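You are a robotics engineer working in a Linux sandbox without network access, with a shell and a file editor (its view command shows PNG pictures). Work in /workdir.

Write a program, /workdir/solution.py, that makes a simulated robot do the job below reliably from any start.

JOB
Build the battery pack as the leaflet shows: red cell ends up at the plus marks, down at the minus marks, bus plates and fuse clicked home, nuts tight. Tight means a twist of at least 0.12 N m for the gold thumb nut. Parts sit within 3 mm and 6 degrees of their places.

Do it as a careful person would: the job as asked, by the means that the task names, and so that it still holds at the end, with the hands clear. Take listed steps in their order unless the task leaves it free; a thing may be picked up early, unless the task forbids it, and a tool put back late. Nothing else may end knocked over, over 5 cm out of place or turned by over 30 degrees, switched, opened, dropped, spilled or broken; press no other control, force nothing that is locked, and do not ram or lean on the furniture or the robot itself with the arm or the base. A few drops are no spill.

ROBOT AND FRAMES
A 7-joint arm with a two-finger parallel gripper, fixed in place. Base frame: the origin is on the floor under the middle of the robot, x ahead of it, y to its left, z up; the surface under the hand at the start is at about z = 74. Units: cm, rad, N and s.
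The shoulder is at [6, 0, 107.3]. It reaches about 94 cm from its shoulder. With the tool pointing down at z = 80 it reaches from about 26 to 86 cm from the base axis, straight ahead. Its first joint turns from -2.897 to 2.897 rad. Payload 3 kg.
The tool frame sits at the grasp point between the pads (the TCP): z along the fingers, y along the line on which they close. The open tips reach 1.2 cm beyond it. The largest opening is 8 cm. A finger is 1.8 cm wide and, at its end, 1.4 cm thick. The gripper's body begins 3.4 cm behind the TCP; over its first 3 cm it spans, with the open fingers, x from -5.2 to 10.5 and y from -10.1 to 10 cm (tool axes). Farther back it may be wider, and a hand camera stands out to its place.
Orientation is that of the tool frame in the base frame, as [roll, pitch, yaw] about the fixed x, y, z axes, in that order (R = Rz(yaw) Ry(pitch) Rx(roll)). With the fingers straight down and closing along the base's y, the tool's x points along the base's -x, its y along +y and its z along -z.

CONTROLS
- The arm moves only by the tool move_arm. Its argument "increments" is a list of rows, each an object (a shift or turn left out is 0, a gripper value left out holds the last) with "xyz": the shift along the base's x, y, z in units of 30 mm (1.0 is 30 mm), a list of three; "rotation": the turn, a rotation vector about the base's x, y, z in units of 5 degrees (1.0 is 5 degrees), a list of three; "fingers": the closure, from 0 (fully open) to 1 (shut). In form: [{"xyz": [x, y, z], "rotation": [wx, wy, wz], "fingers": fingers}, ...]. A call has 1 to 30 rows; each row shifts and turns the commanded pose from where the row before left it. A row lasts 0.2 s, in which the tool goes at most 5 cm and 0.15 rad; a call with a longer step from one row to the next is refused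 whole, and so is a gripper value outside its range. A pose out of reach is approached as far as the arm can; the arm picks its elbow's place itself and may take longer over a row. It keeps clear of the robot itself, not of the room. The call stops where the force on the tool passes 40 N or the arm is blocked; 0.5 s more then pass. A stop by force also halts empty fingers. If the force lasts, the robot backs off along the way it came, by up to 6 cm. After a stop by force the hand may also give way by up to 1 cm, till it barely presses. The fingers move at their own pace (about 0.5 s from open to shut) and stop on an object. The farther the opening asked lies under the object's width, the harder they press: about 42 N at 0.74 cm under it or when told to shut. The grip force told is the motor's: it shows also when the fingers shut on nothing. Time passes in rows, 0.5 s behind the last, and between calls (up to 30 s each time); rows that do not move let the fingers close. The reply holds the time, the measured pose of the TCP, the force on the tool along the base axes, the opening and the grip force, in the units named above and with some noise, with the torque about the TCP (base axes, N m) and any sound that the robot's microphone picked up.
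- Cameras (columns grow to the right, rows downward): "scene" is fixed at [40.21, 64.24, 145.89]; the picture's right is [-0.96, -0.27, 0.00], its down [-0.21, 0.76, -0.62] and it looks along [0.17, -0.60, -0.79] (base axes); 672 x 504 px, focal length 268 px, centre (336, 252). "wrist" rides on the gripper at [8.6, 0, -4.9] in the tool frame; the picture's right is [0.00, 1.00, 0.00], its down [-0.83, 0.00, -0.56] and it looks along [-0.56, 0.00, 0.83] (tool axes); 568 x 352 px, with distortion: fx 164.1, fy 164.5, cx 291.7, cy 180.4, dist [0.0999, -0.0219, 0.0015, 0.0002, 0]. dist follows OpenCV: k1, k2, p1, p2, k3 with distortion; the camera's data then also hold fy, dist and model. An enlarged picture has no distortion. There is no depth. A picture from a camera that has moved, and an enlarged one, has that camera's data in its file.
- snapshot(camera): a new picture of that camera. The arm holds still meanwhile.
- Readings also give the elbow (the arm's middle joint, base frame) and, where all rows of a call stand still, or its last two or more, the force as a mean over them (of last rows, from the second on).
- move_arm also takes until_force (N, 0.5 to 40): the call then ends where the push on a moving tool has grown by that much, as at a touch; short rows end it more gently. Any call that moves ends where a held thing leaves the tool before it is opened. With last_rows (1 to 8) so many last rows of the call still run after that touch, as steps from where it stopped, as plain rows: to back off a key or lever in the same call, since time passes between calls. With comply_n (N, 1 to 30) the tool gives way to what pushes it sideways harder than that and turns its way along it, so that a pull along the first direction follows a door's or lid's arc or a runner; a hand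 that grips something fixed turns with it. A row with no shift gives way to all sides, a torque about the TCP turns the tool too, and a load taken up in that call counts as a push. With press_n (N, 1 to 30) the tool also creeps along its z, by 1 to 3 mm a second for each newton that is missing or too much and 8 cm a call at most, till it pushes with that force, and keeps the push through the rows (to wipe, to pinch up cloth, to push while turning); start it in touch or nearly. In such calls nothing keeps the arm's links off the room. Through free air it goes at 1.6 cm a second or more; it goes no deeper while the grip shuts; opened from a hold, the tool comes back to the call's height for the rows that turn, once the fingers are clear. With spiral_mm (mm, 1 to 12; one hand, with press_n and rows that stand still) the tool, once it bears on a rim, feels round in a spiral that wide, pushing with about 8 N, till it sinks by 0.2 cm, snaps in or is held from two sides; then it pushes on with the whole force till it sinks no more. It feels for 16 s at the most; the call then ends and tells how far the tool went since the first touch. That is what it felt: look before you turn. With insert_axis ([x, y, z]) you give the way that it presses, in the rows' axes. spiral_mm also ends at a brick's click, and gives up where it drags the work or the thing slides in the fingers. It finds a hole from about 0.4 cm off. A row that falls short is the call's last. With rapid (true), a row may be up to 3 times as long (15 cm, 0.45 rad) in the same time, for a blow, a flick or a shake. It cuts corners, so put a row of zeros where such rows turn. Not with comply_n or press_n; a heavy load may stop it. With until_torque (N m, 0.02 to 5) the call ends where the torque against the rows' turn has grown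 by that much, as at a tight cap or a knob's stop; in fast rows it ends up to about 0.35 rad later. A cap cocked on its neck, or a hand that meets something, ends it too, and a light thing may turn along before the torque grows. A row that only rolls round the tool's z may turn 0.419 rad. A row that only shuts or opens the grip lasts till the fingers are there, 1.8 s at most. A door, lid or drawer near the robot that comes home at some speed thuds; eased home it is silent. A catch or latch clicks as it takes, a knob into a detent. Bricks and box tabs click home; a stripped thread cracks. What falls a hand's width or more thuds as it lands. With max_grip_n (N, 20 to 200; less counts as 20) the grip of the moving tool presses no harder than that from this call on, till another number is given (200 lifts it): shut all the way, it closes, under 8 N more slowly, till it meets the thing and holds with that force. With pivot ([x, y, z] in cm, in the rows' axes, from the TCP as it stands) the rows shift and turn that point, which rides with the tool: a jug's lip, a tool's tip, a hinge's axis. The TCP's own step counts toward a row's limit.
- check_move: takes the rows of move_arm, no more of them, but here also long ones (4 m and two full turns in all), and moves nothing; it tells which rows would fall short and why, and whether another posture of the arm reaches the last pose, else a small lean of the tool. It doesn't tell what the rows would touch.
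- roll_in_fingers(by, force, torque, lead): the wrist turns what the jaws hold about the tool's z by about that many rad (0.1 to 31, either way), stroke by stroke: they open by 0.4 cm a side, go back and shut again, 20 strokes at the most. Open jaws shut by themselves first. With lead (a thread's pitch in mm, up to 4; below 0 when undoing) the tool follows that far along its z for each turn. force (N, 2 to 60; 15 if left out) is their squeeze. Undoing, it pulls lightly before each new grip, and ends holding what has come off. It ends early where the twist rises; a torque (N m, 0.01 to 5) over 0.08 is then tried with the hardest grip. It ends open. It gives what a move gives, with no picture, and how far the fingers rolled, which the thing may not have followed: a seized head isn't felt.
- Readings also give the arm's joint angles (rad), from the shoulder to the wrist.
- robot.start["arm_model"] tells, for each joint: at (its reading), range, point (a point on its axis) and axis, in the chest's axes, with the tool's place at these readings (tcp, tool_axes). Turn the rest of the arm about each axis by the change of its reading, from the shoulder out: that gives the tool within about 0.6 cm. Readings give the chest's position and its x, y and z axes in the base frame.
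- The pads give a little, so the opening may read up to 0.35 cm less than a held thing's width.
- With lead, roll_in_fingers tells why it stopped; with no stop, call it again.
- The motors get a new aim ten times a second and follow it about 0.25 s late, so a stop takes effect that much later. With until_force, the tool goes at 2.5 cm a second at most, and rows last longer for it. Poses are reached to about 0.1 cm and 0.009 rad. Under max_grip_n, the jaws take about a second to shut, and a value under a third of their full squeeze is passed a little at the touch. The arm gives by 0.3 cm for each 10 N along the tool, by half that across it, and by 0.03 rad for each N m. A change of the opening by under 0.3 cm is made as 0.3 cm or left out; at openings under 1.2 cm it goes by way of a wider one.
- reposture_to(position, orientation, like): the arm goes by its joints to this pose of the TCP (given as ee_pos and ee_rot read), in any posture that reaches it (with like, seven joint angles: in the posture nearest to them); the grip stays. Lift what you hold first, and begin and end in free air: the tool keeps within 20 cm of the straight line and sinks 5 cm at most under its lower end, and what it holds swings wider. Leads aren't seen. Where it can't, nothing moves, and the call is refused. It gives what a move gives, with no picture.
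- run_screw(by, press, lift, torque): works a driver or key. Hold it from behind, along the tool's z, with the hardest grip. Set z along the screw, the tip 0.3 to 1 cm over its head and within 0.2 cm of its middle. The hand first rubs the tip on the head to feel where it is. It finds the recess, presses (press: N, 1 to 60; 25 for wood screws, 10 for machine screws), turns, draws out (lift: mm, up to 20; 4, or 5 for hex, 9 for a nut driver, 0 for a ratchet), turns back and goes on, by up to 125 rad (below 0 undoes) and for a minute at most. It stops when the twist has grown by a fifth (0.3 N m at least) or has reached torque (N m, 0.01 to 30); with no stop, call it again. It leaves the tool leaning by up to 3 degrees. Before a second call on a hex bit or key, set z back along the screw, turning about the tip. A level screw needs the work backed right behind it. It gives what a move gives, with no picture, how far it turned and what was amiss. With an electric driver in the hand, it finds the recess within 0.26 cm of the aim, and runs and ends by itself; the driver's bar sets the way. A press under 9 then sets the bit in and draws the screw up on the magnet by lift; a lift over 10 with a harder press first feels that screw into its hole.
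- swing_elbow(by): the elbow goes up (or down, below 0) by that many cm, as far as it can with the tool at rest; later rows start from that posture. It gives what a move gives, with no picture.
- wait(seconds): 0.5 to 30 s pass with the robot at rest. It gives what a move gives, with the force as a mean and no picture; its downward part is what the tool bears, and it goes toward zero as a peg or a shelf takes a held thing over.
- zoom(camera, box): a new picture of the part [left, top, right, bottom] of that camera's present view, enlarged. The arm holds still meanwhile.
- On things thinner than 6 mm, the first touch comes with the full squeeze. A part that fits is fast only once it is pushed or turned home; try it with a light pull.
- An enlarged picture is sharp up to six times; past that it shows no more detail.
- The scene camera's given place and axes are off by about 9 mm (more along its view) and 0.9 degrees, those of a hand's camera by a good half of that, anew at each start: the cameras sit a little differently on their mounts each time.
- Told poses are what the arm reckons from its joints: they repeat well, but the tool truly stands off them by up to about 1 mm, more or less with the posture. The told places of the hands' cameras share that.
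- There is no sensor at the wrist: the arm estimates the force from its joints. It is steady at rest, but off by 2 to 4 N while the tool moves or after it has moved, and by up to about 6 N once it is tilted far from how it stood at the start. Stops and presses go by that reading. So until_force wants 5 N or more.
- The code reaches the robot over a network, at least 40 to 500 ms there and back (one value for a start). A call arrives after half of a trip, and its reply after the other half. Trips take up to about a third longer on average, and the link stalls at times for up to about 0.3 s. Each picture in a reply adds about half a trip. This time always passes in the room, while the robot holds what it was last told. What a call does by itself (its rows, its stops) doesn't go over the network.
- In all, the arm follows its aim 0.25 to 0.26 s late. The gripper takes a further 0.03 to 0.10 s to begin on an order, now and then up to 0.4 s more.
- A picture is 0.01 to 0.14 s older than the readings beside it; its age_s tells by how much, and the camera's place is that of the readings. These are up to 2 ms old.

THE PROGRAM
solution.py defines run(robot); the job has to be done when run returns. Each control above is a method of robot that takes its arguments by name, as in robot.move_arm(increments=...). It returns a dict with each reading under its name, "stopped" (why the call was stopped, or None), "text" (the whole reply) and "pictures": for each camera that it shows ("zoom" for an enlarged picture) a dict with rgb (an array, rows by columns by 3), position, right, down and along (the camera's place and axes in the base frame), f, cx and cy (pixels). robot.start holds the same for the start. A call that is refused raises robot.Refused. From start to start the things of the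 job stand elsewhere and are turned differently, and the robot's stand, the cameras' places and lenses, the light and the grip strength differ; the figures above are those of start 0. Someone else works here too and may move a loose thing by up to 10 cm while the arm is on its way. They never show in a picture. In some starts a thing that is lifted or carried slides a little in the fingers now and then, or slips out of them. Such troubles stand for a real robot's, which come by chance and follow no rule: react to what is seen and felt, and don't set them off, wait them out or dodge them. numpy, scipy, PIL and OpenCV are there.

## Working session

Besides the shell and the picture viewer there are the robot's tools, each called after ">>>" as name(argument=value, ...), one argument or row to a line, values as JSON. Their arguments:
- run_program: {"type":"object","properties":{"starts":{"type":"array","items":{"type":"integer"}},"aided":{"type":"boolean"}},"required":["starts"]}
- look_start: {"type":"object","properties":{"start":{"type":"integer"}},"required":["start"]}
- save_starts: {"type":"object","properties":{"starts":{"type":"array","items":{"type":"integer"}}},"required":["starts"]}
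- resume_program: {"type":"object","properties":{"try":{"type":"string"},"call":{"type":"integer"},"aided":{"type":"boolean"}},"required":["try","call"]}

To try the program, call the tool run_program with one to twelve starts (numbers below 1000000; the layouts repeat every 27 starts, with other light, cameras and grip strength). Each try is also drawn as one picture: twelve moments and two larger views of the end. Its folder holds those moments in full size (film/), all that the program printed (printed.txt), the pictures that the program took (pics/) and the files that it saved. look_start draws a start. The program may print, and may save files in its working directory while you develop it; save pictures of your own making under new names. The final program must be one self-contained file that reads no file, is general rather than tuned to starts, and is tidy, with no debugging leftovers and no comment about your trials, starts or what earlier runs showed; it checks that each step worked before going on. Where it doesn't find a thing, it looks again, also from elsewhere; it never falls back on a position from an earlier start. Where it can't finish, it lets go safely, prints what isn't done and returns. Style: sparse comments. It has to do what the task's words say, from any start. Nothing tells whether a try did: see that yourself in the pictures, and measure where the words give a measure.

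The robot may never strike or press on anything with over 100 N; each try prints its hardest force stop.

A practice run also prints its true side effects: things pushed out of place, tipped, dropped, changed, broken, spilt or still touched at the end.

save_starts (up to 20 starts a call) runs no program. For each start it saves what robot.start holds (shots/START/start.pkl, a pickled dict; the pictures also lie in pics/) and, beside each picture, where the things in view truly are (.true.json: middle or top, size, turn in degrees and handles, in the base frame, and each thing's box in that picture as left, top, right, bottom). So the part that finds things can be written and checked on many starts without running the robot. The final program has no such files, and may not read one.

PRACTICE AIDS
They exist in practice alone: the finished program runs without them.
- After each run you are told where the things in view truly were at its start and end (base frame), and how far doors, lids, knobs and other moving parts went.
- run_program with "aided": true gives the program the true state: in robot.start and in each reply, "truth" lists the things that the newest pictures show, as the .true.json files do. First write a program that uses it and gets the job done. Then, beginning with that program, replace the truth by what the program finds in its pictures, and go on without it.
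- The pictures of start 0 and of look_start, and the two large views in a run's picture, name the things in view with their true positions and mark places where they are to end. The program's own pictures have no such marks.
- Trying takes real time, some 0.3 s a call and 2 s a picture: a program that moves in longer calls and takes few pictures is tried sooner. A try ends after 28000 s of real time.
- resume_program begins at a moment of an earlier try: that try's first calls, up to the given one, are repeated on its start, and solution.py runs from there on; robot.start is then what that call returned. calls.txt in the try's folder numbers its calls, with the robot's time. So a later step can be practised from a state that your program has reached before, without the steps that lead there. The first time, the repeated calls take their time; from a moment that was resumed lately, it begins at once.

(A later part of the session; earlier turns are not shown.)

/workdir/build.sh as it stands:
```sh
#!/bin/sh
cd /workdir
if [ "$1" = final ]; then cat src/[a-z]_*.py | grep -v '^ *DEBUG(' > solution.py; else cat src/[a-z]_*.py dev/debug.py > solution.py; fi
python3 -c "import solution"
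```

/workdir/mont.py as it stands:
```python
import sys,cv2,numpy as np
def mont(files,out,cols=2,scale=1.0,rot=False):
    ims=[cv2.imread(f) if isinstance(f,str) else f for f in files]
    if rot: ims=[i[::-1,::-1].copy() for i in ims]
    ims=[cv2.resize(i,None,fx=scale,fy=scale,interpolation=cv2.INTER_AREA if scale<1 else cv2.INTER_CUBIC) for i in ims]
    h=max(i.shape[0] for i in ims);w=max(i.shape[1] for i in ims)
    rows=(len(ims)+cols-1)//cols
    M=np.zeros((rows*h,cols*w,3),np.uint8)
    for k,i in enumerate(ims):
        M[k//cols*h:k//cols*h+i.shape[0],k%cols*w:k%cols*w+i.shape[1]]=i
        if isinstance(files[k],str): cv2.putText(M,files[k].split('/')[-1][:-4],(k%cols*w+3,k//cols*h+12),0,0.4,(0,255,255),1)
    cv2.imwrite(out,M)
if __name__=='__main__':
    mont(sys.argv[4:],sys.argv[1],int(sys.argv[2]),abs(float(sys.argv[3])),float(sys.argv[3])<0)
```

```bash
cd /workdir; cat src/f_job.py; cat dev/debug.py
```

```text
# ---------------------------------------------------------------- the job

BENCH_Z = 74.0
SEARCH_BOX, SURVEY_BOX = (100, 0, 480, 235), (112, 4, 472, 226)
STOCK = {CELL: 8, SPACER: 1, PLATE: 2, LID: 1, NUT: 2, FUSE: 1}


@dataclass(eq=False)
class Slot:
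    """A place in the pack, in the holder's frame."""
    name: str
    shape: Shape
    T: np.ndarray
    entry: float            # how far above its seat the part first meets the pack
    done: bool = False


def slots():
    """The places of the pack in the leaflet's order."""
    result = []
    for red_up in (True, False):
        for x, y in product(COLUMNS[not red_up::2], (1.25, -1.25)):
            T = shift(x, y, CELL_Z + 3.5) @ spin(x=0 if red_up else PI)
            result.append(Slot(f"red-{'up' if red_up else 'down'} cell at ({x}, {y})", CELL, T, RIM_Z - CELL_Z))
    result.append(Slot("spacer", SPACER, shift(z=SPACER_Z), POST_Z - SPACER_Z))
    result += [Slot(f"bus plate {k + 1}", PLATE, shift(x, 0, PLATE_Z), 0.6) for k, x in enumerate(PEGS)]
    result.append(Slot("lid", LID, shift(z=LID_Z), POST_Z - LID_Z))
    result += [Slot(f"nut {k + 1}", NUT, shift(x, 0, NUT_Z), POST_Z - NUT_Z) for k, x in enumerate(POSTS)]
    result.append(Slot("fuse", FUSE, shift(SOCKET, 0, FUSE_Z), 1.25))
    return result


def faces(thing, T):
    """Whether a thing stands the same way up as the pose."""
    return thing.T[:3, 2] @ T[:3, 2] > 0.8


class Job:
    def __init__(self, robot):
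        self.arm = Arm(robot)
        self.lens = robot.start["pictures"]["wrist"]
        self.mount = np.eye(4)
        self.wood = None
        self.holder = None
        self.slots = slots()
        self.fixtures, self.loose = [], []
        self.spots = []
        self.held = None        # the shape and grasp of what is in the fingers
        self.stale = True

    # -- what is known

    @property
    def bench(self):
        return self.holder.T[2, 3]

    def seat(self, slot):
        return self.holder.T @ slot.T

    def pack(self):
        return [self.holder] + [Thing(s.shape, self.seat(s)) for s in self.slots if s.done]

    def things(self, without=None):
        return [t for t in self.pack() + self.fixtures + self.loose if t is not without]

    def room(self, without=None):
        return Room(self.holder.T[:3, 3], self.things(without))

    def hand(self):
        return fingers(self.arm.T, self.arm.opening)

    def in_hand(self):
        shape, grasp = self.held
        return Thing(shape, self.arm.T @ grasp.held)

    # -- moving about

    def route(self, start, goal, room, held):
        load = np.zeros((0, 3))
        if held:
            load = place(held[1].held, np.vstack([skin(s, 0.7) for s in held[0].solids]))
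        return room.route(start, goal, self.arm.opening, load)

    def travel(self, goal, room=None):
        route = self.route(self.arm.T, goal, room or self.room(), self.held)
        if route is None:
            raise Setback("no free way for the hand")
        self.arm.travel(route, 3.0 if self.held else 4.0)

    # -- looking

    def view(self, box):
        view = View(self.arm.picture(box), self.wood, self.mount)
        view.explain(self.hand())
        return view

    def zoom(self, points, pad):
        """An enlarged picture of some points and what is round them."""
        q = place(inv(self.arm.T @ CAMERA @ self.mount), points)
        q = (q[:, None] + level(ring(0, 0, pad, 8), 0)).reshape(-1, 3)
        xy = q[:, :2] / np.maximum(q[:, 2:], 1)
        r2 = np.minimum((xy ** 2).sum(1, keepdims=True), 2.5)
        k1, k2 = self.lens["dist"][:2]
        uv = xy * (1 + k1 * r2 + k2 * r2 ** 2) * self.lens["f"] + (self.lens["cx"], self.lens["cy"])
        size = np.array(self.lens["rgb"].shape[1::-1])
        half = size * np.clip((np.ptp(uv, axis=0) / size).max(), 1 / 5, 0.75) / 2
        middle = np.clip((uv.min(0) + uv.max(0)) / 2, half, size - half)
        return self.view(np.r_[middle - half, middle + half])

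    def look_at(self, thing, like, others, distance):
        """Goes to a pose, turned much like a given one, with a clear view of a thing."""
        room = self.room()
        points = thing.middle + 0.8 * (thing.corners - thing.middle)
        points = points[points[:, 2] > thing.middle[2] - 0.5]
        options = []
        for yaw, lean, far in product(np.arange(12) * PI / 6, (0, -0.3, -0.55, 0.3), (distance, distance + 5)):
            T = tool(thing.middle, heading(-like[:2, 0]) + yaw, lean) @ shift(0.8, 0, -far)
            eye = place(T, CAMERA[:3, 3])
            steep = np.arctan2(norm((eye - thing.middle)[:2]), eye[2] - thing.middle[2])
            cost = strain(T) + norm(rotvec(T @ inv(like))) + 12 * max(0.4 - steep, 0) + 0.1 * far
            if cost < np.inf:
                options.append((cost, T, eye))
        best = (np.inf, None)
        for cost, T, eye in sorted(options, key=lambda o: o[0]):
            if cost < best[0] and room.cost(T, 8, 8) < np.inf:
                hidden = np.zeros(len(points), bool)
                for other in others:
                    back = inv(other.T)
                    for solid in other.shape.solids:
                        hidden |= solid.hides(place(back, points), place(back, eye), 0.1)
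                best = min(best, (cost + 8 * hidden.mean(), T), key=lambda b: b[0])
        if best[1] is None:
            raise Setback(f"no place to look at the {thing.shape.name} from")
        self.travel(best[1], room)
        return self.zoom(thing.corners, 1.5)

    def find_holder(self):
        """Sweeps the bench for the holder, then calibrates the camera on it."""
        arm = self.arm
        arm.grip(8)
        scene = arm.robot.start["pictures"]["scene"]
        ahead = scene["position"] + scene["along"] * (BENCH_Z - scene["position"][2]) / scene["along"][2]
        first = heading(ahead[:2] - SHOULDER[:2])
        for radius, turn in product((46, 58), (0, 0.6, -0.6, 1.2, -1.2, 1.8, -1.8)):
            if abs(first + turn) > 2:
                continue
            self.glide(from_polar((radius, first + turn, BENCH_Z + 34, 0, 0, 0)))
            picture = arm.picture(SEARCH_BOX)
            self.wood = wood_colour(picture["rgb"])
            if self.wood is not None:
                self.holder = find_holder(View(picture, self.wood, self.mount), BENCH_Z)
                if self.holder and self.calibrate():
                    return True
        return False

    def glide(self, goal):
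        """A move well above the bench."""
        a, b = to_polar(self.arm.T), to_polar(goal)
        across = [from_polar(np.r_[p[:2], max(a[2], b[2]), p[3:]]) for p in np.linspace(a, b, 12)]
        self.arm.travel([self.arm.T, *across, goal], 4.0)

    def calibrate(self):
        views = []
        ahead = heading(self.holder.T[:2, 3] - SHOULDER[:2])
        for turn, side in ((0, 7), (0, -7), (-1.4, 0), (1.57, 0), (3.0, 0)):
            T = tool(self.holder.T[:3, 3] + 19 * UP, ahead + turn) @ shift(y=side)
            self.glide(T)
            views.append(self.zoom(place(self.holder.T, level(rect(0, 0, 7, 2.7), 4)), 3.5))
        result = calibrate(self.holder, views)
        if result is None:
            return False
        mount, holder, jig = result
        red = plus_columns(holder, views) > 0.3
        if red[1]:
            holder.T, red = holder.T @ spin(z=PI), red[::-1]
        if list(red) != [True, False, True, False]:
            return False
        self.mount, self.holder, self.fixtures = mount, holder, [jig]
        self.wood = np.median([w for w in (self.wood, *(v.wood for v in views)) if w is not None], axis=0)
        self.touch_post()
        return True

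    def touch_post(self):
        """Ties the heights that the camera sees to those that the fingers feel."""
        arm = self.arm
        tip = place(self.holder.T, (POSTS[0], 0, POST_Z))
        arm.grip(0)
        self.glide(tool(tip + (TIP + 2) * UP, heading(tip[:2] - SHOULDER[:2])) @ shift(y=0.5))
        if arm.lower(tip[2] + TIP - 1.5, 6, 0.15):
            error = arm.T[2, 3] + 0.03 - TIP - tip[2]
            DEBUG("touch", error)
            self.mount = inv(CAMERA) @ shift(z=-error) @ CAMERA @ self.mount
            for thing in (self.holder, *self.fixtures):
                thing.T = shift(z=error) @ thing.T
        arm.rise(4)

    def survey(self, wide=False):
        """Finds all that is not yet in the pack."""
        centre = self.holder.T[:3, 3]
        ahead = self.holder.T[:3, 1] * np.sign(self.holder.T[:2, 1] @ (centre - SHOULDER)[:2])
        frame = pose(centre, (0, 0, heading(ahead)))
        sides = (-45, -27, -9, 9, 27, 45) if wide else (-27, -9, 9, 27)
        self.arm.grip(8)
        views = []
        for k, u in enumerate((-15, -3, 9)):
            for v in sides[::(-1) ** k]:
                for back in range(0, 30, 3):
                    T = tool(place(frame, (u - back, v, 23 + 2 * wide)), heading(ahead) + 0.3 * wide)
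                    if strain(T) < np.inf:
                        self.travel(T)
                        views.append(self.view(SURVEY_BOX))
                        break
        self.read_survey(views, frame, wide)

    def read_survey(self, views, frame, wide):
        ahead = frame[:3, 0]
        grid = bench_grid(frame, (-28, 36), (-58, 58) if wide else (-44, 44), 0.35)
        bare = np.uint8(sum(v.colours(grid) == WOOD for v in views) > 1)
        shut = np.zeros(grid.shape[:2], np.uint8)
        self.fixtures = [t for t in self.fixtures if t.shape in (JIG, TRAY, STAND)]
        for blob in backdrop(views, grid, ahead):
            foot = cv2.convexHull(grid[blob][:, :2].astype(np.float32))[:, 0]
            top = [level(foot + 15 * ahead[:2] + s * frame[:2, 1], self.bench + 30) for s in (-3, 3)]
            wall = Solid(np.vstack([level(foot, self.bench), level(foot, self.bench + 1), *top]))
            self.fixtures.append(Thing(Shape("leaflet", [wall], [], []), np.eye(4)))
            shut |= cv2.dilate(np.uint8(blob), np.ones((5, 5)))
        self.loose = []
        for thing, view in product(self.things(), views):
            if thing.shape.colours:
                view.explain(thing, thing.shape.colours + [RED] * (thing is self.holder))
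        for group in ((TRAY,), (CELL,), (LID,), (PLATE, FUSE), (SPACER,), (STAND,), (NUT,)):
            counts = {s: STOCK.get(s, 1) - sum(t.shape is s for t in self.things()) for s in group}
            known = [t for t in self.things() if t.shape.colours]
            for thing in detect({s: n for s, n in counts.items() if n > 0}, views, grid, known, shut > 0):
                (self.loose if thing.shape in STOCK else self.fixtures).append(thing)
        clear = cv2.distanceTransform(np.pad(bare, 1), cv2.DIST_L2, 5)[1:-1, 1:-1] * 0.35
        self.spots = [(grid[i, j], clear[i, j]) for i, j in np.argwhere(clear > 3.5) if i % 9 == 0 and j % 9 == 0]
        self.stale = False
        DEBUG("survey", self, views)

    def relook(self, thing, like):
        """Checks from close by that a loose thing is where it was, and refines its pose."""
        self.arm.grip(8)
        others = [t for t in self.things(thing) if t.shape.colours and apart(t.T, thing.T) < 25]
        view = self.look_at(thing, like, others, 9 + 0.8 * thing.shape.radius)
        for other in others:
            view.explain(other, other.shape.colours)
        others.append(self.hand())
        guesses = [colour_search(thing, [view], (0.8, 0.8, 0, 0, 0, 0.15)), thing]
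        if thing.shape is NUT:
            grid = bench_grid(shift(*thing.middle[:2], self.bench), (-3, 3), (-3, 3), 0.2)
            guesses += [t for t, _ in candidates(NUT, [view], grid, 1, others)]
        fits = [refine(t, [view], resting_spread(thing, False), others, reaches=(9, 6, 4, 3, 2)) for t in guesses]
        fitted, support = max(fits, key=lambda fit: fit[1])
        DEBUG("relook", view, fitted, support, colour_merit(fitted, [view]), thing, others)
        if support < 0.45 or colour_merit(fitted, [view]) <= 0:
            raise Setback(f"the {thing.shape.name} is no longer where it was seen")
        thing.T = fitted.T

    def measure_held(self):
        """Finds how the part really sits in the fingers."""
        shape, grasp = self.held
        T, hand, thing = self.arm.T, self.hand(), self.in_hand()
        if abs(self.arm.opening - grasp.width + 0.08) > 0.4:
            raise Setback(f"the {shape.name} is not properly in the fingers")
        view = self.zoom(thing.corners, 0.7)
        points, colours = probes_of(thing)
        shown = (colours != AROUND) & (view.colours(points) != KNOWN)
        guesses = [thing]
        if shown.any():
            step = hunt(lambda P, s: EVIDENCE[colours[shown], view.colours(P)].sum(1) - 3 * abs(s).sum(1),
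                        points[shown], T, (0.6, 0, 0.8, 0, 0.35, 0))
            guesses.append(Thing(shape, moved(thing.T, T, step)))
        spread = (0.1, 0.03, 0.1, 0.01, 0.05, 0.01)
        fits = [refine(g, [view], spread, [hand], T, reaches) for g in guesses for reaches in ((6, 4, 3, 2), (20, 14, 9, 6, 4, 3, 2))]
        fitted, support = max(fits, key=lambda fit: fit[1])
        for _ in range(4 if support < 0.6 else 0):
            step = RANDOM.uniform(-1, 1, 6) * (0.3, 0, 0.4, 0, 0.3, 0)
            fit = refine(Thing(shape, moved(fitted.T, T, step)), [view], spread, [hand], T, (20, 14, 9, 6, 4, 3, 2))
            fitted, support = max((fitted, support), fit, key=lambda fit: fit[1])
        DEBUG("held", view, fitted, support, T, grasp, [hand])
        if support > 0.4:
            grasp.held = inv(T) @ fitted.T
        return support > 0.4

    def inspect(self, slot=None):
        """Looks at the pack and updates its pose; tells whether the slot's part sits in its place."""
        self.arm.grip(8)
        pack = self.pack()
        part = Thing(slot.shape, self.seat(slot)) if slot else None
        azimuth = heading(self.holder.T[:2, 3] - SHOULDER[:2])
        across = self.holder.T[:3, 1] * np.sign(np.cos(heading(self.holder.T[:2, 1]) - azimuth))
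        self.travel(tool(place(self.holder.T, (0, 0, 19)) - 1.5 * across, heading(across)))
        view = self.zoom(place(self.holder.T, np.vstack([level(rect(0, 0, 7, 2.7), z) for z in (2, 10)])), 0.8)
        hidden = [self.hand()] + [t for t in self.loose if apart(t.T, self.holder.T) < 15]
        whole = Thing(joined(pack, self.holder.T), self.holder.T)
        fitted, support = refine(whole, [view], (0.1, 0.1, 0.04, 0, 0, 0.02), hidden + [part] * bool(slot))
        DEBUG("pack", view, fitted, support, self.holder, hidden)
        if support > 0.45:
            self.holder.T = shift(z=self.bench - fitted.T[2, 3]) @ fitted.T
        if slot is None:
            return support > 0.45
        rest = Thing(whole.shape, fitted.T)
        part = Thing(slot.shape, fitted.T @ slot.T)
        found, support = refine(part, [view], (0.04, 0.04, 0.3, 0.01, 0.01, 0.03), hidden + [rest], reaches=(9, 6, 4, 3, 2))
        off = found.middle - part.middle
        DEBUG("part", view, found, support, off, hidden + [rest])
< truncated lines 310-331 >
...3 * norm(spot - thing.middle) + 0.35 * max(11 - gap, 0) + 0.12 * max(abs(radius - 52) - 8, 0), spot))
        chosen = []
        for cost, spot in sorted(scored, key=lambda s: s[0]):
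            if len(chosen) < 3 and all(norm(spot - other) > 8 for _, other in chosen):
                chosen.append((cost, spot))
        square = heading(self.holder.T[:2, 0])
        upright = thing.shape.fold == 0 and abs(rest[2, 2]) > 0.5
        rolls = turned(rest, 0) if standing(thing) and not upright and thing.shape.fold == 0 else [rest]
        return [(pose(spot, (0, 0, square + k * PI / 6)) @ roll, cost + (0 if upright else 1.5 * (k % 3 > 0)))
                for cost, spot in chosen for k in range(12) for roll in rolls]

    def choose(self, thing, goals, room):
        """The best grasp and landing that the arm can really reach."""
        choices = grasps(thing, room)
        for cost, grasp, T, goal in plans(choices, goals, room)[:8]:
            there = self.route(self.arm.T, grasp.T, room, None)
            onward = self.route(grasp.T, T, room, (thing.shape, grasp))
            if there and onward and self.arm.reaches(there) and self.arm.reaches(there[:-2:6] + there[-2:] + onward[1:]):
                return cost, grasp, T, goal
        return None

    def pick(self, thing, goals):
        """Picks a thing up for one of the goals; returns that goal."""
        arm, room = self.arm, self.room(thing)
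        plan = self.choose(thing, goals, room)
        if plan is None:
            return None
        self.relook(thing, plan[1].T)
        plan = self.choose(thing, goals, room)
        if plan is None:
            return None
        _, grasp, _, goal = plan
        DEBUG("plan", thing, plan)
        tips = grasp.T[2, 3] - TIP - 0.3
        near = shift(z=max(thing.corners[:, 2].max() - tips, 0) + 0.7) @ grasp.T
        arm.grip(grasp.opening)
        self.travel(near, room)
        arm.settle(near, 0.1)
        if arm.lower(grasp.T[2, 3]):
            if arm.T[2, 3] > grasp.T[2, 3] + 0.35:
                raise Setback(f"the fingers met something above the {thing.shape.name}")
            arm.rise(0.1)
        now = arm.T
        arm.grip(0)
        self.loose.remove(thing)
        if abs(arm.opening - grasp.width + 0.08) > 0.4:
            arm.grip(grasp.opening)
            raise Setback(f"the fingers did not close on the {thing.shape.name}")
        grasp.held = inv(grasp.T) @ shift(z=grasp.T[2, 3] - now[2, 3]) @ grasp.T @ grasp.held
        self.held = thing.shape, grasp
        arm.rise(2.2, 0.8)
        self.measure_held()
        return goal

    def line_up(self, goal, height, room):
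        """Brings the held part to a height over its goal, and corrects for how it sits."""
        arm, grasp = self.arm, self.held[1]
        self.travel(shift(z=height + 0.8) @ goal @ inv(grasp.held), room)
        for _ in range(2):
            before = self.in_hand().corners
            if not self.measure_held():
                raise Setback(f"can't make out the {self.held[0].name} in the fingers")
            slid = abs(self.in_hand().corners - before).max()
            T = goal @ inv(grasp.held)
            if room.cost(shift(z=height) @ T, grasp.width, grasp.width) == np.inf:
                raise Setback(f"the {self.held[0].name} has turned too far in the fingers")
            if slid < 0.5:
                break
            self.travel(shift(z=height + 0.8) @ T, room)
        arm.settle(shift(z=height) @ T)
        return T

    def let_go(self, rise=3.0):
        self.arm.grip(self.held[1].width + RELEASE)
        self.held = None
        self.arm.rise(rise, 1.2)

    def put_down(self, goal):
        shape, room = self.held[0], self.room()
        T = self.line_up(goal, 1.0, room)
        if not self.arm.lower(T[2, 3] - 0.5, 6, 0.25) or self.arm.T[2, 3] > T[2, 3] + 0.6:
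            raise Setback(f"the {shape.name} did not come to rest as expected")
        self.arm.rise(0.05)
        thing = Thing(shape, goal)
        self.let_go(max(thing.corners[:, 2].max() - T[2, 3], 0) + 2.5)
        self.loose.append(thing)

    def move_aside(self, thing, wanted):
        """Puts a thing on bare bench: the wanted way up if it can, else as it is or on its side."""
        rests = sorted(thing.shape.rests, key=lambda rest: abs(rest[2, 2] - wanted[2, 2]))
        for rest in rests[:2]:
            goal = self.pick(thing, self.resting_places(thing, rest))
            if goal is not None:
                self.put_down(goal)
                return True
        return False

    def insert(self, slot, goal):
        """Lowers the held part into its place; feels for the way in where it meets a rim."""
        arm = self.arm
        short = goal[2, 3] - self.seat(slot)[2, 3]
        T = self.line_up(goal, slot.entry - short + 0.6, self.room())
        seat = T[2, 3] - short
        enough = {CELL: slot.entry - 0.6, PLATE: 0.3, NUT: 0.68, FUSE: 0.8}.get(slot.shape, 0.35)
        clicks = arm.clicks
        for attempt in range(4):
            arm.lower(T[2, 3] - (0 if short else 0.4), 8, 0.25)
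            if arm.T[2, 3] - seat > enough:
                DEBUG("blocked", arm.T[2, 3] - seat)
                arm.feel(10, 3)
                if arm.T[2, 3] - seat > enough:
                    arm.lower(T[2, 3], 12, 0.25)
            if arm.T[2, 3] - seat <= enough:
                break
            arm.rise(seat + slot.entry + 0.6 - arm.T[2, 3], 1.0)
            T = self.line_up(goal, slot.entry - short + 0.6, self.room())
            seat = T[2, 3] - short
        else:
            raise Setback(f"the {slot.shape.name} does not go in")
        DEBUG("in", arm.T[2, 3] - seat)
        if slot.shape is PLATE or slot.shape is FUSE and not short:
            arm.lower(seat - 0.6, 26, 0.1)
            DEBUG("pressed", arm.T[2, 3] - seat)
            arm.rise(0.05)
        if slot.shape is NUT:
            return self.tighten(slot)
        self.let_go()
        if slot.shape in (PLATE, FUSE) and arm.clicks == clicks:
            self.press_home(slot)
        return slot.shape not in (PLATE, FUSE) or arm.clicks > clicks

    def over(self, slot, height):
        """The best upright pose of the hand over a slot."""
        room, seat = self.room(), self.seat(slot)
        poses = [tool(seat[:3, 3] + height * UP, heading(seat[:2, 0]) + k * PI / 2) for k in range(4)]
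        return min(poses, key=lambda T: room.cost(T, self.arm.opening, self.arm.opening) + abs(to_polar(T)[3] - 0.5))

    def press_home(self, slot):
        arm = self.arm
        top = slot.shape.corners[:, 2].max() + TIP
        T = self.over(slot, top + slot.entry + 1)
        self.travel(shift(z=1.5) @ T)
        arm.grip(0)
        arm.settle(T, 0.1)
        arm.lower(self.seat(slot)[2, 3] + top - 0.8, 32, 0.15)
        DEBUG("pressed home", arm.T[2, 3] - self.seat(slot)[2, 3] - top)
        arm.rise(3)

    def tighten(self, slot):
        arm = self.arm
        T = self.over(slot, 0.5 + 0.3 + TIP)
        if norm(rotvec(arm.T @ inv(T))) > 0.03:
            self.let_go(2)
            arm.grip(3)
            self.travel(shift(z=2) @ T)
            arm.settle(shift(z=2) @ T)
            arm.lower(T[2, 3])
        self.held = None
        for _ in range(5):
            arm.call("roll_in_fingers", by=31, force=15, torque=0.2, lead=0.8)
            text = arm.state["text"]
            if "rose to the torque" in text or "hold nothing" in text:
                break
        DEBUG("tight", arm.T[2, 3] - self.seat(slot)[2, 3] - TIP)
        arm.grip(3)
        arm.rise(3)
        return "rose to the torque" in text

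    def fill(self, slot):
        """One go at a slot: fetches a part for it and fits it, or makes one fit to be fetched."""
        if self.stale:
            self.survey()
        if not any(t.shape is slot.shape for t in self.loose):
            self.survey(wide=True)
        seat = self.seat(slot)
        parts = sorted((t for t in self.loose if t.shape is slot.shape), key=lambda t: apart(t.T, seat))
        if not parts:
            raise Setback(f"no {slot.shape.name} in sight")
        ready = [t for t in parts if faces(t, seat) or slot.shape is not CELL]
        for thing in ready:
            goal = self.pick(thing, self.goals(slot))
            if goal is not None:
                fitted = self.insert(slot, goal)
                slot.done = self.inspect(slot) and fitted
                if not slot.done:
                    raise Setback(f"{slot.name} does not sit right")
                return
        for thing in ready + sorted((t for t in parts if t not in ready), key=standing):
            if self.move_aside(thing, seat):
                return
        raise Setback(f"no way to take hold of a {slot.shape.name}")

    def recover(self):
        """Gets the hand empty and clear after a setback."""
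        arm = self.arm
        try:
            if self.held and arm.opening > 0.4:
                thing = self.in_hand()
                arm.rise(max(self.bench + 12 - thing.corners[:, 2].min(), 0.5))
                rest = min(thing.shape.rests, key=lambda rest: abs(rest[2, 2] - thing.T[2, 2]))
                options = landings(self.held[1], self.resting_places(thing, rest), self.room())
                if options:
                    self.travel(shift(z=1.5) @ options[0][1])
                arm.lower(self.bench)
        except Setback as setback:
            print(setback)
        self.stale, self.held = True, None
        arm.grip(arm.opening + RELEASE)
        arm.follow([[arm.T, shift(z=max(self.bench + 16 - arm.T[2, 3], 1)) @ arm.T]], 2.0)

    def awkward(self):
        """A part that will be hard to fetch once the pack has grown, and the way up that it needs."""
        cells = [t for t in self.loose if t.shape is CELL]
        for thing in cells:
            if not standing(thing):
                yield thing, spin(x=0 if sum(t.T[2, 2] > 0.8 for t in cells) < 4 else PI)
        for thing in [t for t in self.loose if t not in cells]:
            k = max(k for k, slot in enumerate(self.slots) if slot.shape is thing.shape)
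            pack = [self.holder] + [Thing(s.shape, self.seat(s)) for s in self.slots[:k]]
            later = [t for t in self.loose if t is not thing and any(t.shape is s.shape for s in self.slots[k:])]
            choices = grasps(thing, Room(self.holder.T[:3, 3], pack + self.fixtures + later))
            if not choices or choices[0].cost > 6:
                yield thing, thing.T

    def prepare(self):
        """While the holder is still low, stands up lying cells and moves parts out of tight corners."""
        for _ in range(8):
            try:
                if self.stale:
                    self.survey()
                if not any(self.move_aside(thing, wanted) for thing, wanted in self.awkward()):
                    return
            except Setback as setback:
                print(setback)
                self.recover()

    def build(self):
        if not self.find_holder():
            return
        self.prepare()
        for slot in self.slots:
            for _ in range(8):
                try:
                    self.fill(slot)
                except Setback as setback:
                    print(f"{slot.name}: {setback}")
                    self.recover()
                if slot.done:
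                    break
            else:
                return


def run(robot):
    job = Job(robot)
    job.build()
    left = [slot.name for slot in job.slots if not slot.done]
    print("Not done: " + "; ".join(left) if left else "The pack is built.")


_N = [0, 0.0]
def _draw(view, things, others=()):
    im = np.ascontiguousarray(((view.image / 16) ** 2 - 4).clip(0, 255).astype(np.uint8)[:, :, ::-1])
    for t in things:
        if not t.shape.edges: continue
        E = view.edge_samples(t, list(others) + [o for o in things if o is not t and o.shape.edges])
        _, _, off, found = view.match(t.T, E, 3)
        for p, ok in zip(view.project(place(t.T, E[:, :3])), found & (abs(off) < 1.6)):
            cv2.circle(im, tuple(np.int32(p * 16)), 14, (255, 255, 0) if ok else (255, 0, 255), -1, cv2.LINE_AA, 4)
    return im[::-1, ::-1]
def _save(tag, im):
    _N[0] += 1; name = f"d{_N[0]:03d}_{tag}.jpg"; cv2.imwrite(name, im, [cv2.IMWRITE_JPEG_QUALITY, 88]); return name[:4]
def _r(x, n=2): return np.round(np.asarray(x, float), n).tolist()
def _p(T): return f"{_r(T[:3, 3])} yaw {np.degrees(heading(T[:2, 0] if abs(T[2, 2]) > .7 else T[:2, 2])):.1f} tilt {np.degrees(tilt(T)):.1f}"
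def _t(T): p = to_polar(T); return f"{_r(T[:3, 3], 1)} turn {np.degrees(p[3]):.0f} lean {np.degrees(np.arcsin(T[2, 0])):.0f}"
def DEBUG(tag, *a):
    if tag in ("move_arm", "roll_in_fingers"):
        st, args = a; _N[1] = st["t"]
        skip = ('t', 'ee_pos', 'ee_rot', 'force', 'mean force', 'torque', 'gripper_width', 'grasp_force', 'joint angles', 'elbow', 'chest position', 'chest axes', "joints allow a turn about the tool's z of")
        extra = [l[:150] for l in st['text'].split('\n') if l.split(':')[0] not in skip]
        if "until_force" in args and st["stopped"] and "push" in st["stopped"][:80]: extra = [e for e in extra if not e.startswith("stopped")]
        if extra: print(f"   [{st['t']:.0f}] z {st['ee_pos'][2]} w {st['gripper_width']} F {st['force']}", extra)
        return
    if tag == "survey":
        job, views = a; things = job.things()
        ims = [_draw(v, things) for v in views]; ims += [ims[0] * 0] * (-len(ims) % 4)
        name = _save(tag, np.vstack([np.hstack(ims[k:k + 4]) for k in range(0, len(ims), 4)]))
        out = name, "holder", _p(job.holder.T), "mount", _r(job.mount[:3, 3]), [t.shape.name for t in job.fixtures], [f"{t.shape.name}{_r(t.middle, 1)}t{np.degrees(tilt(t.T)):.0f}" for t in job.loose]
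    elif tag == "relook":
        view, fitted, support, merit, thing, others = a
        out = _save(tag, _draw(view, [fitted], others)), fitted.shape.name, _p(fitted.T), "d", _r(fitted.middle - thing.middle), f"sup {support:.2f} col {merit:.2f}"
    elif tag == "held":
        view, fitted, support, T, grasp, others = a; new = inv(T) @ fitted.T; m = fitted.shape.middle
        out = _save(tag, _draw(view, [fitted], others)), "d", _r(place(new, m) - place(grasp.held, m)), _r(np.degrees(rotvec(new @ inv(grasp.held))), 1), f"sup {support:.2f}"
    elif tag == "pack":
        view, fitted, support, old, others = a; d = inv(old.T) @ fitted.T
        out = "d", _r(d[:3, 3]), _r(np.degrees(rotvec(d)[2])), f"sup {support:.2f}"
    elif tag == "part":
        view, found, support, off, others = a
        out = _save(tag, _draw(view, [found, others[-1]], others[:-1])), _r(off), f"sup {support:.2f}"
    elif tag == "plan":
        thing, (cost, grasp, T, goal) = a
        out = f"cost {grasp.cost:.1f}/{cost:.1f} w {grasp.width} open {grasp.opening:.1f}", _t(grasp.T), "->", _t(T)
    else:
        out = [_r(x) if isinstance(x, (float, np.ndarray)) else x for x in a]
    print(f"[{_N[1]:.0f}]", tag, *out)
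```

```bash
cd /workdir; sed -n 305,335p src/f_job.py; ./build.sh; ls runs | tail -5
```

```text
        rest = Thing(whole.shape, fitted.T)
        part = Thing(slot.shape, fitted.T @ slot.T)
        found, support = refine(part, [view], (0.04, 0.04, 0.3, 0.01, 0.01, 0.03), hidden + [rest], reaches=(9, 6, 4, 3, 2))
        off = found.middle - part.middle
        DEBUG("part", view, found, support, off, hidden + [rest])
        return support > 0.5 and norm(off) < 0.25

    # -- handling

    def goals(self, slot):
        """Poses at which the slot's part may be let go, with their costs."""
        goals = [(T, 0) for T in turned(self.seat(slot), slot.shape.fold)]
        if slot.shape is CELL:
            goals += [(shift(z=1.85) @ T, 3) for T, _ in goals]
        if slot.shape is FUSE:
            goals += [(shift(z=0.45) @ T, 1) for T, _ in goals]
        return goals

    def resting_places(self, thing, rest):
        """Poses on bare bench for a thing, with their costs."""
        scored = []
        for spot, clear in self.spots:
            gaps = [norm((t.corners - spot)[:, :2], axis=1).min() for t in self.things(thing)]
            gap = min(clear + 2, *gaps) - thing.shape.radius * (thing.shape is not CELL)
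            radius = norm((spot - SHOULDER)[:2])
            if gap > 3 and clear > thing.shape.radius:
                scored.append((0.03 * norm(spot - thing.middle) + 0.35 * max(11 - gap, 0) + 0.12 * max(abs(radius - 52) - 8, 0), spot))
        chosen = []
        for cost, spot in sorted(scored, key=lambda s: s[0]):
            if len(chosen) < 3 and all(norm(spot - other) > 8 for _, other in chosen):
                chosen.append((cost, spot))
010_start4
010_start6
010_start8
010_start9
011_start1
```

>>> run_program(
  starts=[1],
)

```text
start 1: the program ran to its end; ended at 587 s after 315 calls; force stops 0; side effects: none; picture: runs/012_start1/film.png
truly, at the start (base frame, cm): lithium cell middle [49.0, 35.4, 77.5], turned -12.0 degrees; lithium cell middle [58.3, 23.7, 77.9], turned 90.0 degrees; lithium cell middle [58.3, 28.5, 77.9], turned 90.0 degrees; lithium cell middle [53.5, 23.7, 77.9], turned 90.0 degrees; lithium cell middle [58.3, 39.8, 77.5], turned 49.0 degrees; lithium cell middle [60.4, 17.0, 77.5], turned 157.0 degrees; lithium cell middle [63.1, 28.5, 77.9], turned 90.0 degrees; lithium cell middle [67.9, 23.7, 77.9], turned 90.0 degrees; grey cell spacer middle [40.3, -3.5, 75.0], turned 19.0 degrees; blue pack lid middle [67.1, -18.7, 75.7], turned -169.0 degrees; copper bus plate middle [71.9, 16.8, 74.6], turned -99.0 degrees; copper bus plate middle [64.9, 9.6, 74.6], turned -106.0 degrees; gold thumb nut middle [61.5, -0.5, 74.6], turned -31.0 degrees; gold thumb nut middle [62.6, -5.9, 74.6], turned -175.0 degrees; orange fuse middle [66.1, -1.3, 74.4], turned 99.0 degrees; cell holder middle [56.0, 7.0, 79.4], turned -90.0 degrees
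truly, at the end (base frame, cm): lithium cell middle [49.0, 35.4, 77.5], turned -12.0 degrees; lithium cell middle [54.7, 10.9, 78.4], turned 53.0 degrees; lithium cell middle [58.3, 28.5, 77.9], turned 90.0 degrees; lithium cell middle [53.5, 23.7, 77.9], turned 90.0 degrees; lithium cell middle [58.3, 39.8, 77.5], turned 49.0 degrees; lithium cell middle [57.2, 10.8, 78.4], turned -144.0 degrees; lithium cell middle [63.1, 28.5, 77.9], turned 90.0 degrees; lithium cell middle [67.9, 23.7, 77.9], turned 90.0 degrees; grey cell spacer middle [40.3, -3.5, 75.0], turned 19.0 degrees; blue pack lid middle [67.1, -18.7, 75.7], turned -169.0 degrees; copper bus plate middle [71.9, 16.8, 74.6], turned -99.0 degrees; copper bus plate middle [64.9, 9.6, 74.6], turned -106.0 degrees; gold thumb nut middle [61.5, -0.5, 74.6], turned -31.0 degrees; gold thumb nut middle [62.6, -5.9, 74.6], turned -175.0 degrees; orange fuse middle [66.1, -1.3, 74.4], turned 99.0 degrees; cell holder middle [56.0, 7.1, 79.4], turned -90.0 degrees
red-up cell at (-3.75, -1.25): the cell is no longer where it was seen
[454] survey d018 holder [55.9, 7.16, 74.04] yaw -89.9 tilt 0.0 mount [0.12, -0.36, 0.86] ['jig', 'tray', 'fuse stand', 'leaflet'] ['cell[67.8, 23.8, 77.9]t180', 'cell[53.4, 23.7, 78.0]t180', 'cell[58.2, 39.8, 77.6]t0', 'cell[49.0, 35.4, 77.6]t0', 'cell[54.7, 10.9, 78.5]t0', 'cell[58.2, 28.6, 78.0]t180', 'cell[63.0, 28.6, 78.0]t180', 'lid[67.0, -18.7, 75.7]t0', 'bus plate[64.8, 9.6, 74.6]t0', 'bus plate[71.8, 16.8, 74.6]t0', 'fuse[66.0, -1.2, 74.5]t91', 'spacer[40.2, -3.5, 75.0]t0', 'nut[61.5, -0.4, 74.7]t0', 'nut[62.5, -5.8, 74.7]t0']
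[469] relook d019 cell [54.49, 10.9, 78.72] yaw 0.0 tilt 0.0 d [-0.17, 0.0, 0.2] sup 0.86 col 0.00
red-up cell at (-3.75, -1.25): the cell is no longer where it was seen
[511] survey d020 holder [55.9, 7.16, 74.04] yaw -89.9 tilt 0.0 mount [0.12, -0.36, 0.86] ['jig', 'tray', 'fuse stand', 'leaflet'] ['cell[67.8, 23.8, 77.9]t180', 'cell[58.2, 39.9, 77.6]t0', 'cell[53.4, 23.8, 78.0]t180', 'cell[49.0, 35.5, 77.6]t0', 'cell[54.7, 10.9, 78.5]t0', 'cell[63.0, 28.6, 78.0]t180', 'cell[58.2, 28.6, 78.0]t180', 'lid[67.0, -18.7, 75.7]t0', 'bus plate[64.8, 9.6, 74.7]t0', 'bus plate[71.8, 16.8, 74.7]t0', 'fuse[66.0, -1.2, 74.5]t91', 'spacer[40.2, -3.4, 75.0]t0', 'nut[61.5, -0.4, 74.7]t0', 'nut[62.5, -5.8, 74.7]t0']
[527] relook d021 cell [54.52, 10.87, 78.7] yaw 5.0 tilt 0.0 d [-0.15, -0.04, 0.18] sup 0.87 col 0.00
red-up cell at (-3.75, -1.25): the cell is no longer where it was seen
[569] survey d022 holder [55.9, 7.16, 74.04] yaw -89.9 tilt 0.0 mount [0.12, -0.36, 0.86] ['jig', 'tray', 'fuse stand', 'leaflet'] ['cell[67.8, 23.7, 77.9]t180', 'cell[53.4, 23.8, 78.0]t180', 'cell[58.2, 39.9, 77.6]t0', 'cell[54.7, 10.9, 78.5]t0', 'cell[49.0, 35.5, 77.6]t0', 'cell[63.0, 28.6, 78.0]t180', 'cell[58.2, 28.6, 78.0]t180', 'lid[67.0, -18.7, 75.7]t0', 'bus plate[64.8, 9.6, 74.6]t0', 'bus plate[71.8, 16.8, 74.6]t0', 'fuse[66.0, -1.2, 74.5]t91', 'spacer[40.2, -3.4, 75.0]t0', 'nut[61.5, -0.4, 74.7]t0', 'nut[62.5, -5.8, 74.6]t0']
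[585] relook d023 cell [54.53, 10.88, 78.68] yaw 5.0 tilt 0.0 d [-0.15, -0.02, 0.18] sup 0.87 col 0.00
red-up cell at (-3.75, -1.25): the cell is no longer where it was seen
Not done: red-up cell at (-3.75, -1.25); red-up cell at (1.25, 1.25); red-up cell at (1.25, -1.25); red-down cell at (-1.25, 1.25); red-down cell at (-1.25, -1.25); red-down cell at (3.75, 1.25); red-down cell at (3.75, -1.25); spacer; bus plate 1; bus plate 2; lid; nut 1; nut 2; fuse
```

```bash
cd /workdir; head -c 7000 runs/012_start1/printed.txt; ls runs/012_start1
```

```text
   [42] z 85.73 w 0.0 F [0.4, 3.3, -1.3] ["stopped in row 18: the force on the tool changed by as much as was asked; the commanded pose now lies on the row's line, as far along as the tool got"]
[42] touch 0.04
[85] survey d001 holder [55.94, 7.09, 74.04] yaw -90.0 tilt 0.0 mount [0.12, -0.36, 0.86] ['jig', 'leaflet', 'tray', 'fuse stand'] ['cell[60.3, 17.1, 77.6]t0', 'cell[67.8, 23.8, 78.0]t180', 'cell[53.4, 23.8, 78.0]t180', 'cell[58.2, 39.9, 77.6]t0', 'cell[58.2, 23.8, 78.0]t0', 'cell[49.0, 35.4, 77.6]t0', 'cell[58.2, 28.6, 78.0]t180', 'cell[63.0, 28.6, 77.9]t180', 'lid[67.0, -18.7, 75.7]t0', 'bus plate[64.8, 9.6, 74.6]t0', 'bus plate[71.8, 16.8, 74.6]t0', 'fuse[66.0, -1.2, 74.5]t91', 'spacer[40.2, -3.5, 75.0]t0', 'nut[61.5, -0.4, 74.6]t0', 'nut[62.5, -5.8, 74.6]t0']
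[104] relook d002 cell [60.29, 17.09, 77.59] yaw 0.0 tilt 0.0 d [0.02, 0.04, 0.0] sup 0.98 col 0.78
[104] plan cost 0.0/0.1 w 2.08 open 3.4 [60.3, 17.1, 80.7] turn 28 lean -0 -> [57.2, 10.8, 81.6] turn 93 lean -0
[114] held d003 d [-0.02, 0.05, -0.06] [0.9, -0.6, -0.0] sup 0.81
[120] held d004 d [0.07, -0.07, -0.09] [-0.3, -0.0, 0.0] sup 0.96
   [128] z 81.65 w 2.03 F [1.6, 1.6, 0.1] ["stopped in row 17: the force on the tool changed by as much as was asked; the commanded pose now lies on the row's line, as far along as the tool got"]
[128] in 0.21
[138] pack d [-0.07, -0.03, -0.0] 0.4 sup 0.89
[138] part d005 [0.05, -0.02, 0.01] sup 0.92
[144] relook d006 cell [58.26, 23.85, 77.91] yaw 0.0 tilt 0.0 d [0.05, 0.08, -0.07] sup 0.92 col 0.62
[144] plan cost 0.0/0.7 w 2.08 open 3.4 [58.3, 23.9, 81.0] turn 20 lean -0 -> [54.6, 10.9, 81.6] turn 3 lean -0
[154] held d007 d [0.08, 0.02, 0.84] [1.3, 1.8, 0.0] sup 0.90
[159] held d008 d [0.16, -0.02, -0.16] [-0.5, -2.1, 0.1] sup 0.92
   [166] z 82.56 w 2.0 F [-0.3, 1.8, -0.2] ["stopped in row 16: the force on the tool changed by as much as was asked; the commanded pose now lies on the row's line, as far along as the tool got"]
[166] in 0.24
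[174] pack d [-0.0, 0.0, -0.03] -0.28 sup 0.90
[174] part d009 [-0.35, -0.11, 0.48] sup 0.87
red-up cell at (-3.75, -1.25): red-up cell at (-3.75, -1.25) does not sit right
[216] survey d010 holder [55.9, 7.16, 74.04] yaw -89.9 tilt 0.0 mount [0.12, -0.36, 0.86] ['jig', 'tray', 'fuse stand', 'leaflet'] ['cell[53.4, 23.8, 78.0]t180', 'cell[67.8, 23.7, 77.9]t180', 'cell[58.2, 39.9, 77.6]t0', 'cell[49.0, 35.5, 77.6]t0', 'cell[54.7, 10.9, 78.5]t0', 'cell[63.0, 28.6, 78.0]t180', 'cell[58.2, 28.6, 78.0]t180', 'lid[67.0, -18.7, 75.7]t0', 'bus plate[64.8, 9.6, 74.6]t0', 'bus plate[71.8, 16.8, 74.6]t0', 'fuse[66.0, -1.2, 74.5]t91', 'spacer[40.2, -3.4, 75.0]t0', 'nut[61.5, -0.4, 74.7]t0', 'nut[62.5, -5.8, 74.6]t0']
[234] relook d011 cell [54.54, 10.91, 78.67] yaw 0.0 tilt 0.0 d [-0.13, 0.0, 0.18] sup 0.86 col 0.00
red-up cell at (-3.75, -1.25): the cell is no longer where it was seen
[276] survey d012 holder [55.9, 7.16, 74.04] yaw -89.9 tilt 0.0 mount [0.12, -0.36, 0.86] ['jig', 'tray', 'fuse stand', 'leaflet'] ['cell[53.4, 23.8, 78.0]t180', 'cell[67.8, 23.8, 77.9]t180', 'cell[58.2, 39.9, 77.6]t0', 'cell[49.0, 35.4, 77.6]t0', 'cell[54.7, 10.9, 78.5]t0', 'cell[63.0, 28.6, 77.9]t180', 'cell[58.2, 28.6, 78.0]t180', 'lid[67.0, -18.7, 75.7]t0', 'bus plate[64.8, 9.6, 74.6]t0', 'bus plate[71.8, 16.8, 74.6]t0', 'fuse[66.0, -1.2, 74.5]t91', 'spacer[40.2, -3.4, 75.0]t0', 'nut[61.5, -0.4, 74.7]t0', 'nut[62.5, -5.8, 74.6]t0']
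[295] relook d013 cell [54.52, 10.91, 78.71] yaw 4.6 tilt 0.0 d [-0.14, -0.01, 0.21] sup 0.87 col 0.00
red-up cell at (-3.75, -1.25): the cell is no longer where it was seen
[337] survey d014 holder [55.9, 7.16, 74.04] yaw -89.9 tilt 0.0 mount [0.12, -0.36, 0.86] ['jig', 'tray', 'fuse stand', 'leaflet', 'leaflet'] ['cell[53.4, 23.7, 78.0]t180', 'cell[67.8, 23.8, 77.9]t180', 'cell[58.2, 39.9, 77.6]t0', 'cell[49.0, 35.5, 77.6]t0', 'cell[54.7, 10.9, 78.5]t0', 'cell[63.0, 28.6, 78.0]t180', 'cell[58.2, 28.6, 78.0]t180', 'lid[67.0, -18.7, 75.7]t0', 'bus plate[64.8, 9.6, 74.6]t0', 'bus plate[71.8, 16.8, 74.6]t0', 'fuse[66.0, -1.2, 74.5]t91', 'spacer[40.2, -3.4, 75.0]t0', 'nut[61.5, -0.4, 74.7]t0', 'nut[62.5, -5.8, 74.6]t0']
[353] relook d015 cell [54.53, 10.9, 78.69] yaw 3.0 tilt 0.0 d [-0.14, 0.01, 0.19] sup 0.84 col 0.00
red-up cell at (-3.75, -1.25): the cell is no longer where it was seen
[395] survey d016 holder [55.9, 7.16, 74.04] yaw -89.9 tilt 0.0 mount [0.12, -0.36, 0.86] ['jig', 'tray', 'fuse stand', 'leaflet'] ['cell[67.8, 23.8, 77.9]t180', 'cell[53.4, 23.8, 78.0]t180', 'cell[58.2, 39.8, 77.6]t0', 'cell[54.7, 10.9, 78.5]t0', 'cell[49.0, 35.4, 77.6]t0', 'cell[58.2, 28.6, 78.0]t180', 'cell[63.0, 28.6, 78.0]t180', 'lid[67.0, -18.7, 75.7]t0', 'bus plate[64.8, 9.6, 74.6]t0', 'bus plate[71.8, 16.8, 74.6]t0', 'fuse[66.0, -1.2, 74.5]t91', 'spacer[40.2, -3.4, 75.0]t0', 'nut[61.5, -0.4, 74.7]t0', 'nut[62.5, -5.8, 74.7]t0']
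[412] relook d017 cell [54.54, 10.89, 78.7] yaw 3.1 tilt 0.0 d [-0.12, -0.02, 0.19] sup 0.89 col 0.00
red-up cell at (-3.75, -1.25): the cell is no longer where it was seen
[454] survey d018 holder [55.9, 7.16, 74.04] yaw -89.9 tilt 0.0 mount [0.12, -0.36, 0.86] ['jig', 'tray', 'fuse stand', 'leaflet'] ['cell[67.8, 23.8, 77.9]t180', 'cell[53.4, 23.7, 78.0]t180', 'cell[58.2, 39.8, 77.6]t0', 'cell[49.0, 35.4, 77.6]t0', 'cell[54.7, 10.9, 78.5]t0', 'cell[58.2, 28.6, 78.0]t180', 'cell[63.0, 28.6, 78.0]t180', 'lid[67.0, -18.7, 75.7]t0', 'bus plate[64.8, 9.6, 74.6]t0', 'bus plate[71.8, 16.8, 74.6]t0', 'fuse[66.0, -1.2, 74.5]t91', 'spacer[40.2, -3.5, 75.0]t0', 'nut[61.5, -0.4, 74.7]t0', 'nut[62.5, -5.8, 74.7]t0']
[469] relook d019 cell [54.49, 10.9, 78.72] yaw 0.0 tilt 0.0 d [-0.17, 0.0, 0.2] sup 0.86 col 0.00
red-up cell at (-3.75, -1.25): the cell is no longer where it was seen
[511] survey d020 holder [55.9, 7.16, 74.04] yaw -89.9 tilt 0.0 mount [0.12, -0.36, 0.86] ['jig', 'tray', 'fuse stand', 'leaflet'] ['cell[67.8, 23.8, 77.9]t180', 'cell[58.2, 39.9, 77.6]t0', 'cell[53.4, 23.8, 78.0]t180', 'cell[49.0, 35.5, 77.6]t0', 'cell[54.7, 10.9, 78.5]t0', 'cell[63.0, 28.6, 78.0]t180', 'cell[58.2, 28.6, 78.0]t180', 'lid[67.0, -18.7, 75.7]t0', 'bus plate[64.8, 9.6, 74.7]t0', 'bus plate[71.8, 16.8, 74.7]t0', 'fuse[66.0, -1.2, 74.5]t91', 'spacer[40.2, -3.4, 75.0]t0', 'nut[61.5, -0.4, 74.7]t0', 'nut[62.5, -5.8, 74.7]t0']
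[527] relook d021 cell [54.52, 10.87, 78.7] yaw 5.0 tilt 0.0 d [-0.15, -0.04, 0.18] sup 0.87 col 0.00
red-up cell at (-3.75, -1.25): the cell is no longer where it was seen
[569] survey d022 holder [55.9, 7.16, 74.04] yaw -89.9 tilt 0.0 mount [0.12, -0.36, 0.86] ['jig', 'tray', 'fuse stand', 'leaflet'] ['cell[67.8, 23.7, 77.9]t180', 'cell[53.4, 23.8, 78.0]t180', 'cell[58.2, 39.9, 77.6]t0', 'cell[54.7, 10.9, 78.5]t0', 'cell[49.0, 35.5, 77.6]t0', 'cell[63.0, 28.6, 78.0]t180', 'cell[58.2, 28.6, 78.0]t180', 'lid[67.0, -18.7, 75.7]t0', 'bus plate[64.8, 9.6, 74.6]t0', 'bus plate[71.8, 16.8, 74.6]t0', 'fuse[66.0, -1.2, 74.5]t91', 'spacer[40.2, -3.4, 75.0]t0', 'nut[61.5, -0.4, 74.7]t0', 'nut[62.5, -5.8, 74.6]t0']
[585] rcalls.txt
d001_survey.jpg
d002_relook.jpg
d003_held.jpg
d004_held.jpg
d005_part.jpg
d006_relook.jpg
d007_held.jpg
d008_held.jpg
d009_part.jpg
d010_survey.jpg
d011_relook.jpg
d012_survey.jpg
d013_relook.jpg
d014_survey.jpg
d015_relook.jpg
d016_survey.jpg
d017_relook.jpg
d018_survey.jpg
d019_relook.jpg
d020_survey.jpg
d021_relook.jpg
d022_survey.jpg
d023_relook.jpg
film
film.png
pics
printed.txt
solution.py
```

```bash
cd /workdir/runs/012_start1; python3 ../../mont.py /tmp/m.png 3 1 d002* d003* d004* d005* d007* d008* d009* d011* d006*; python3 -c "
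from PIL import Image; print(Image.open('/tmp/m.png').size)"
```

```text
(1704, 1053)
```

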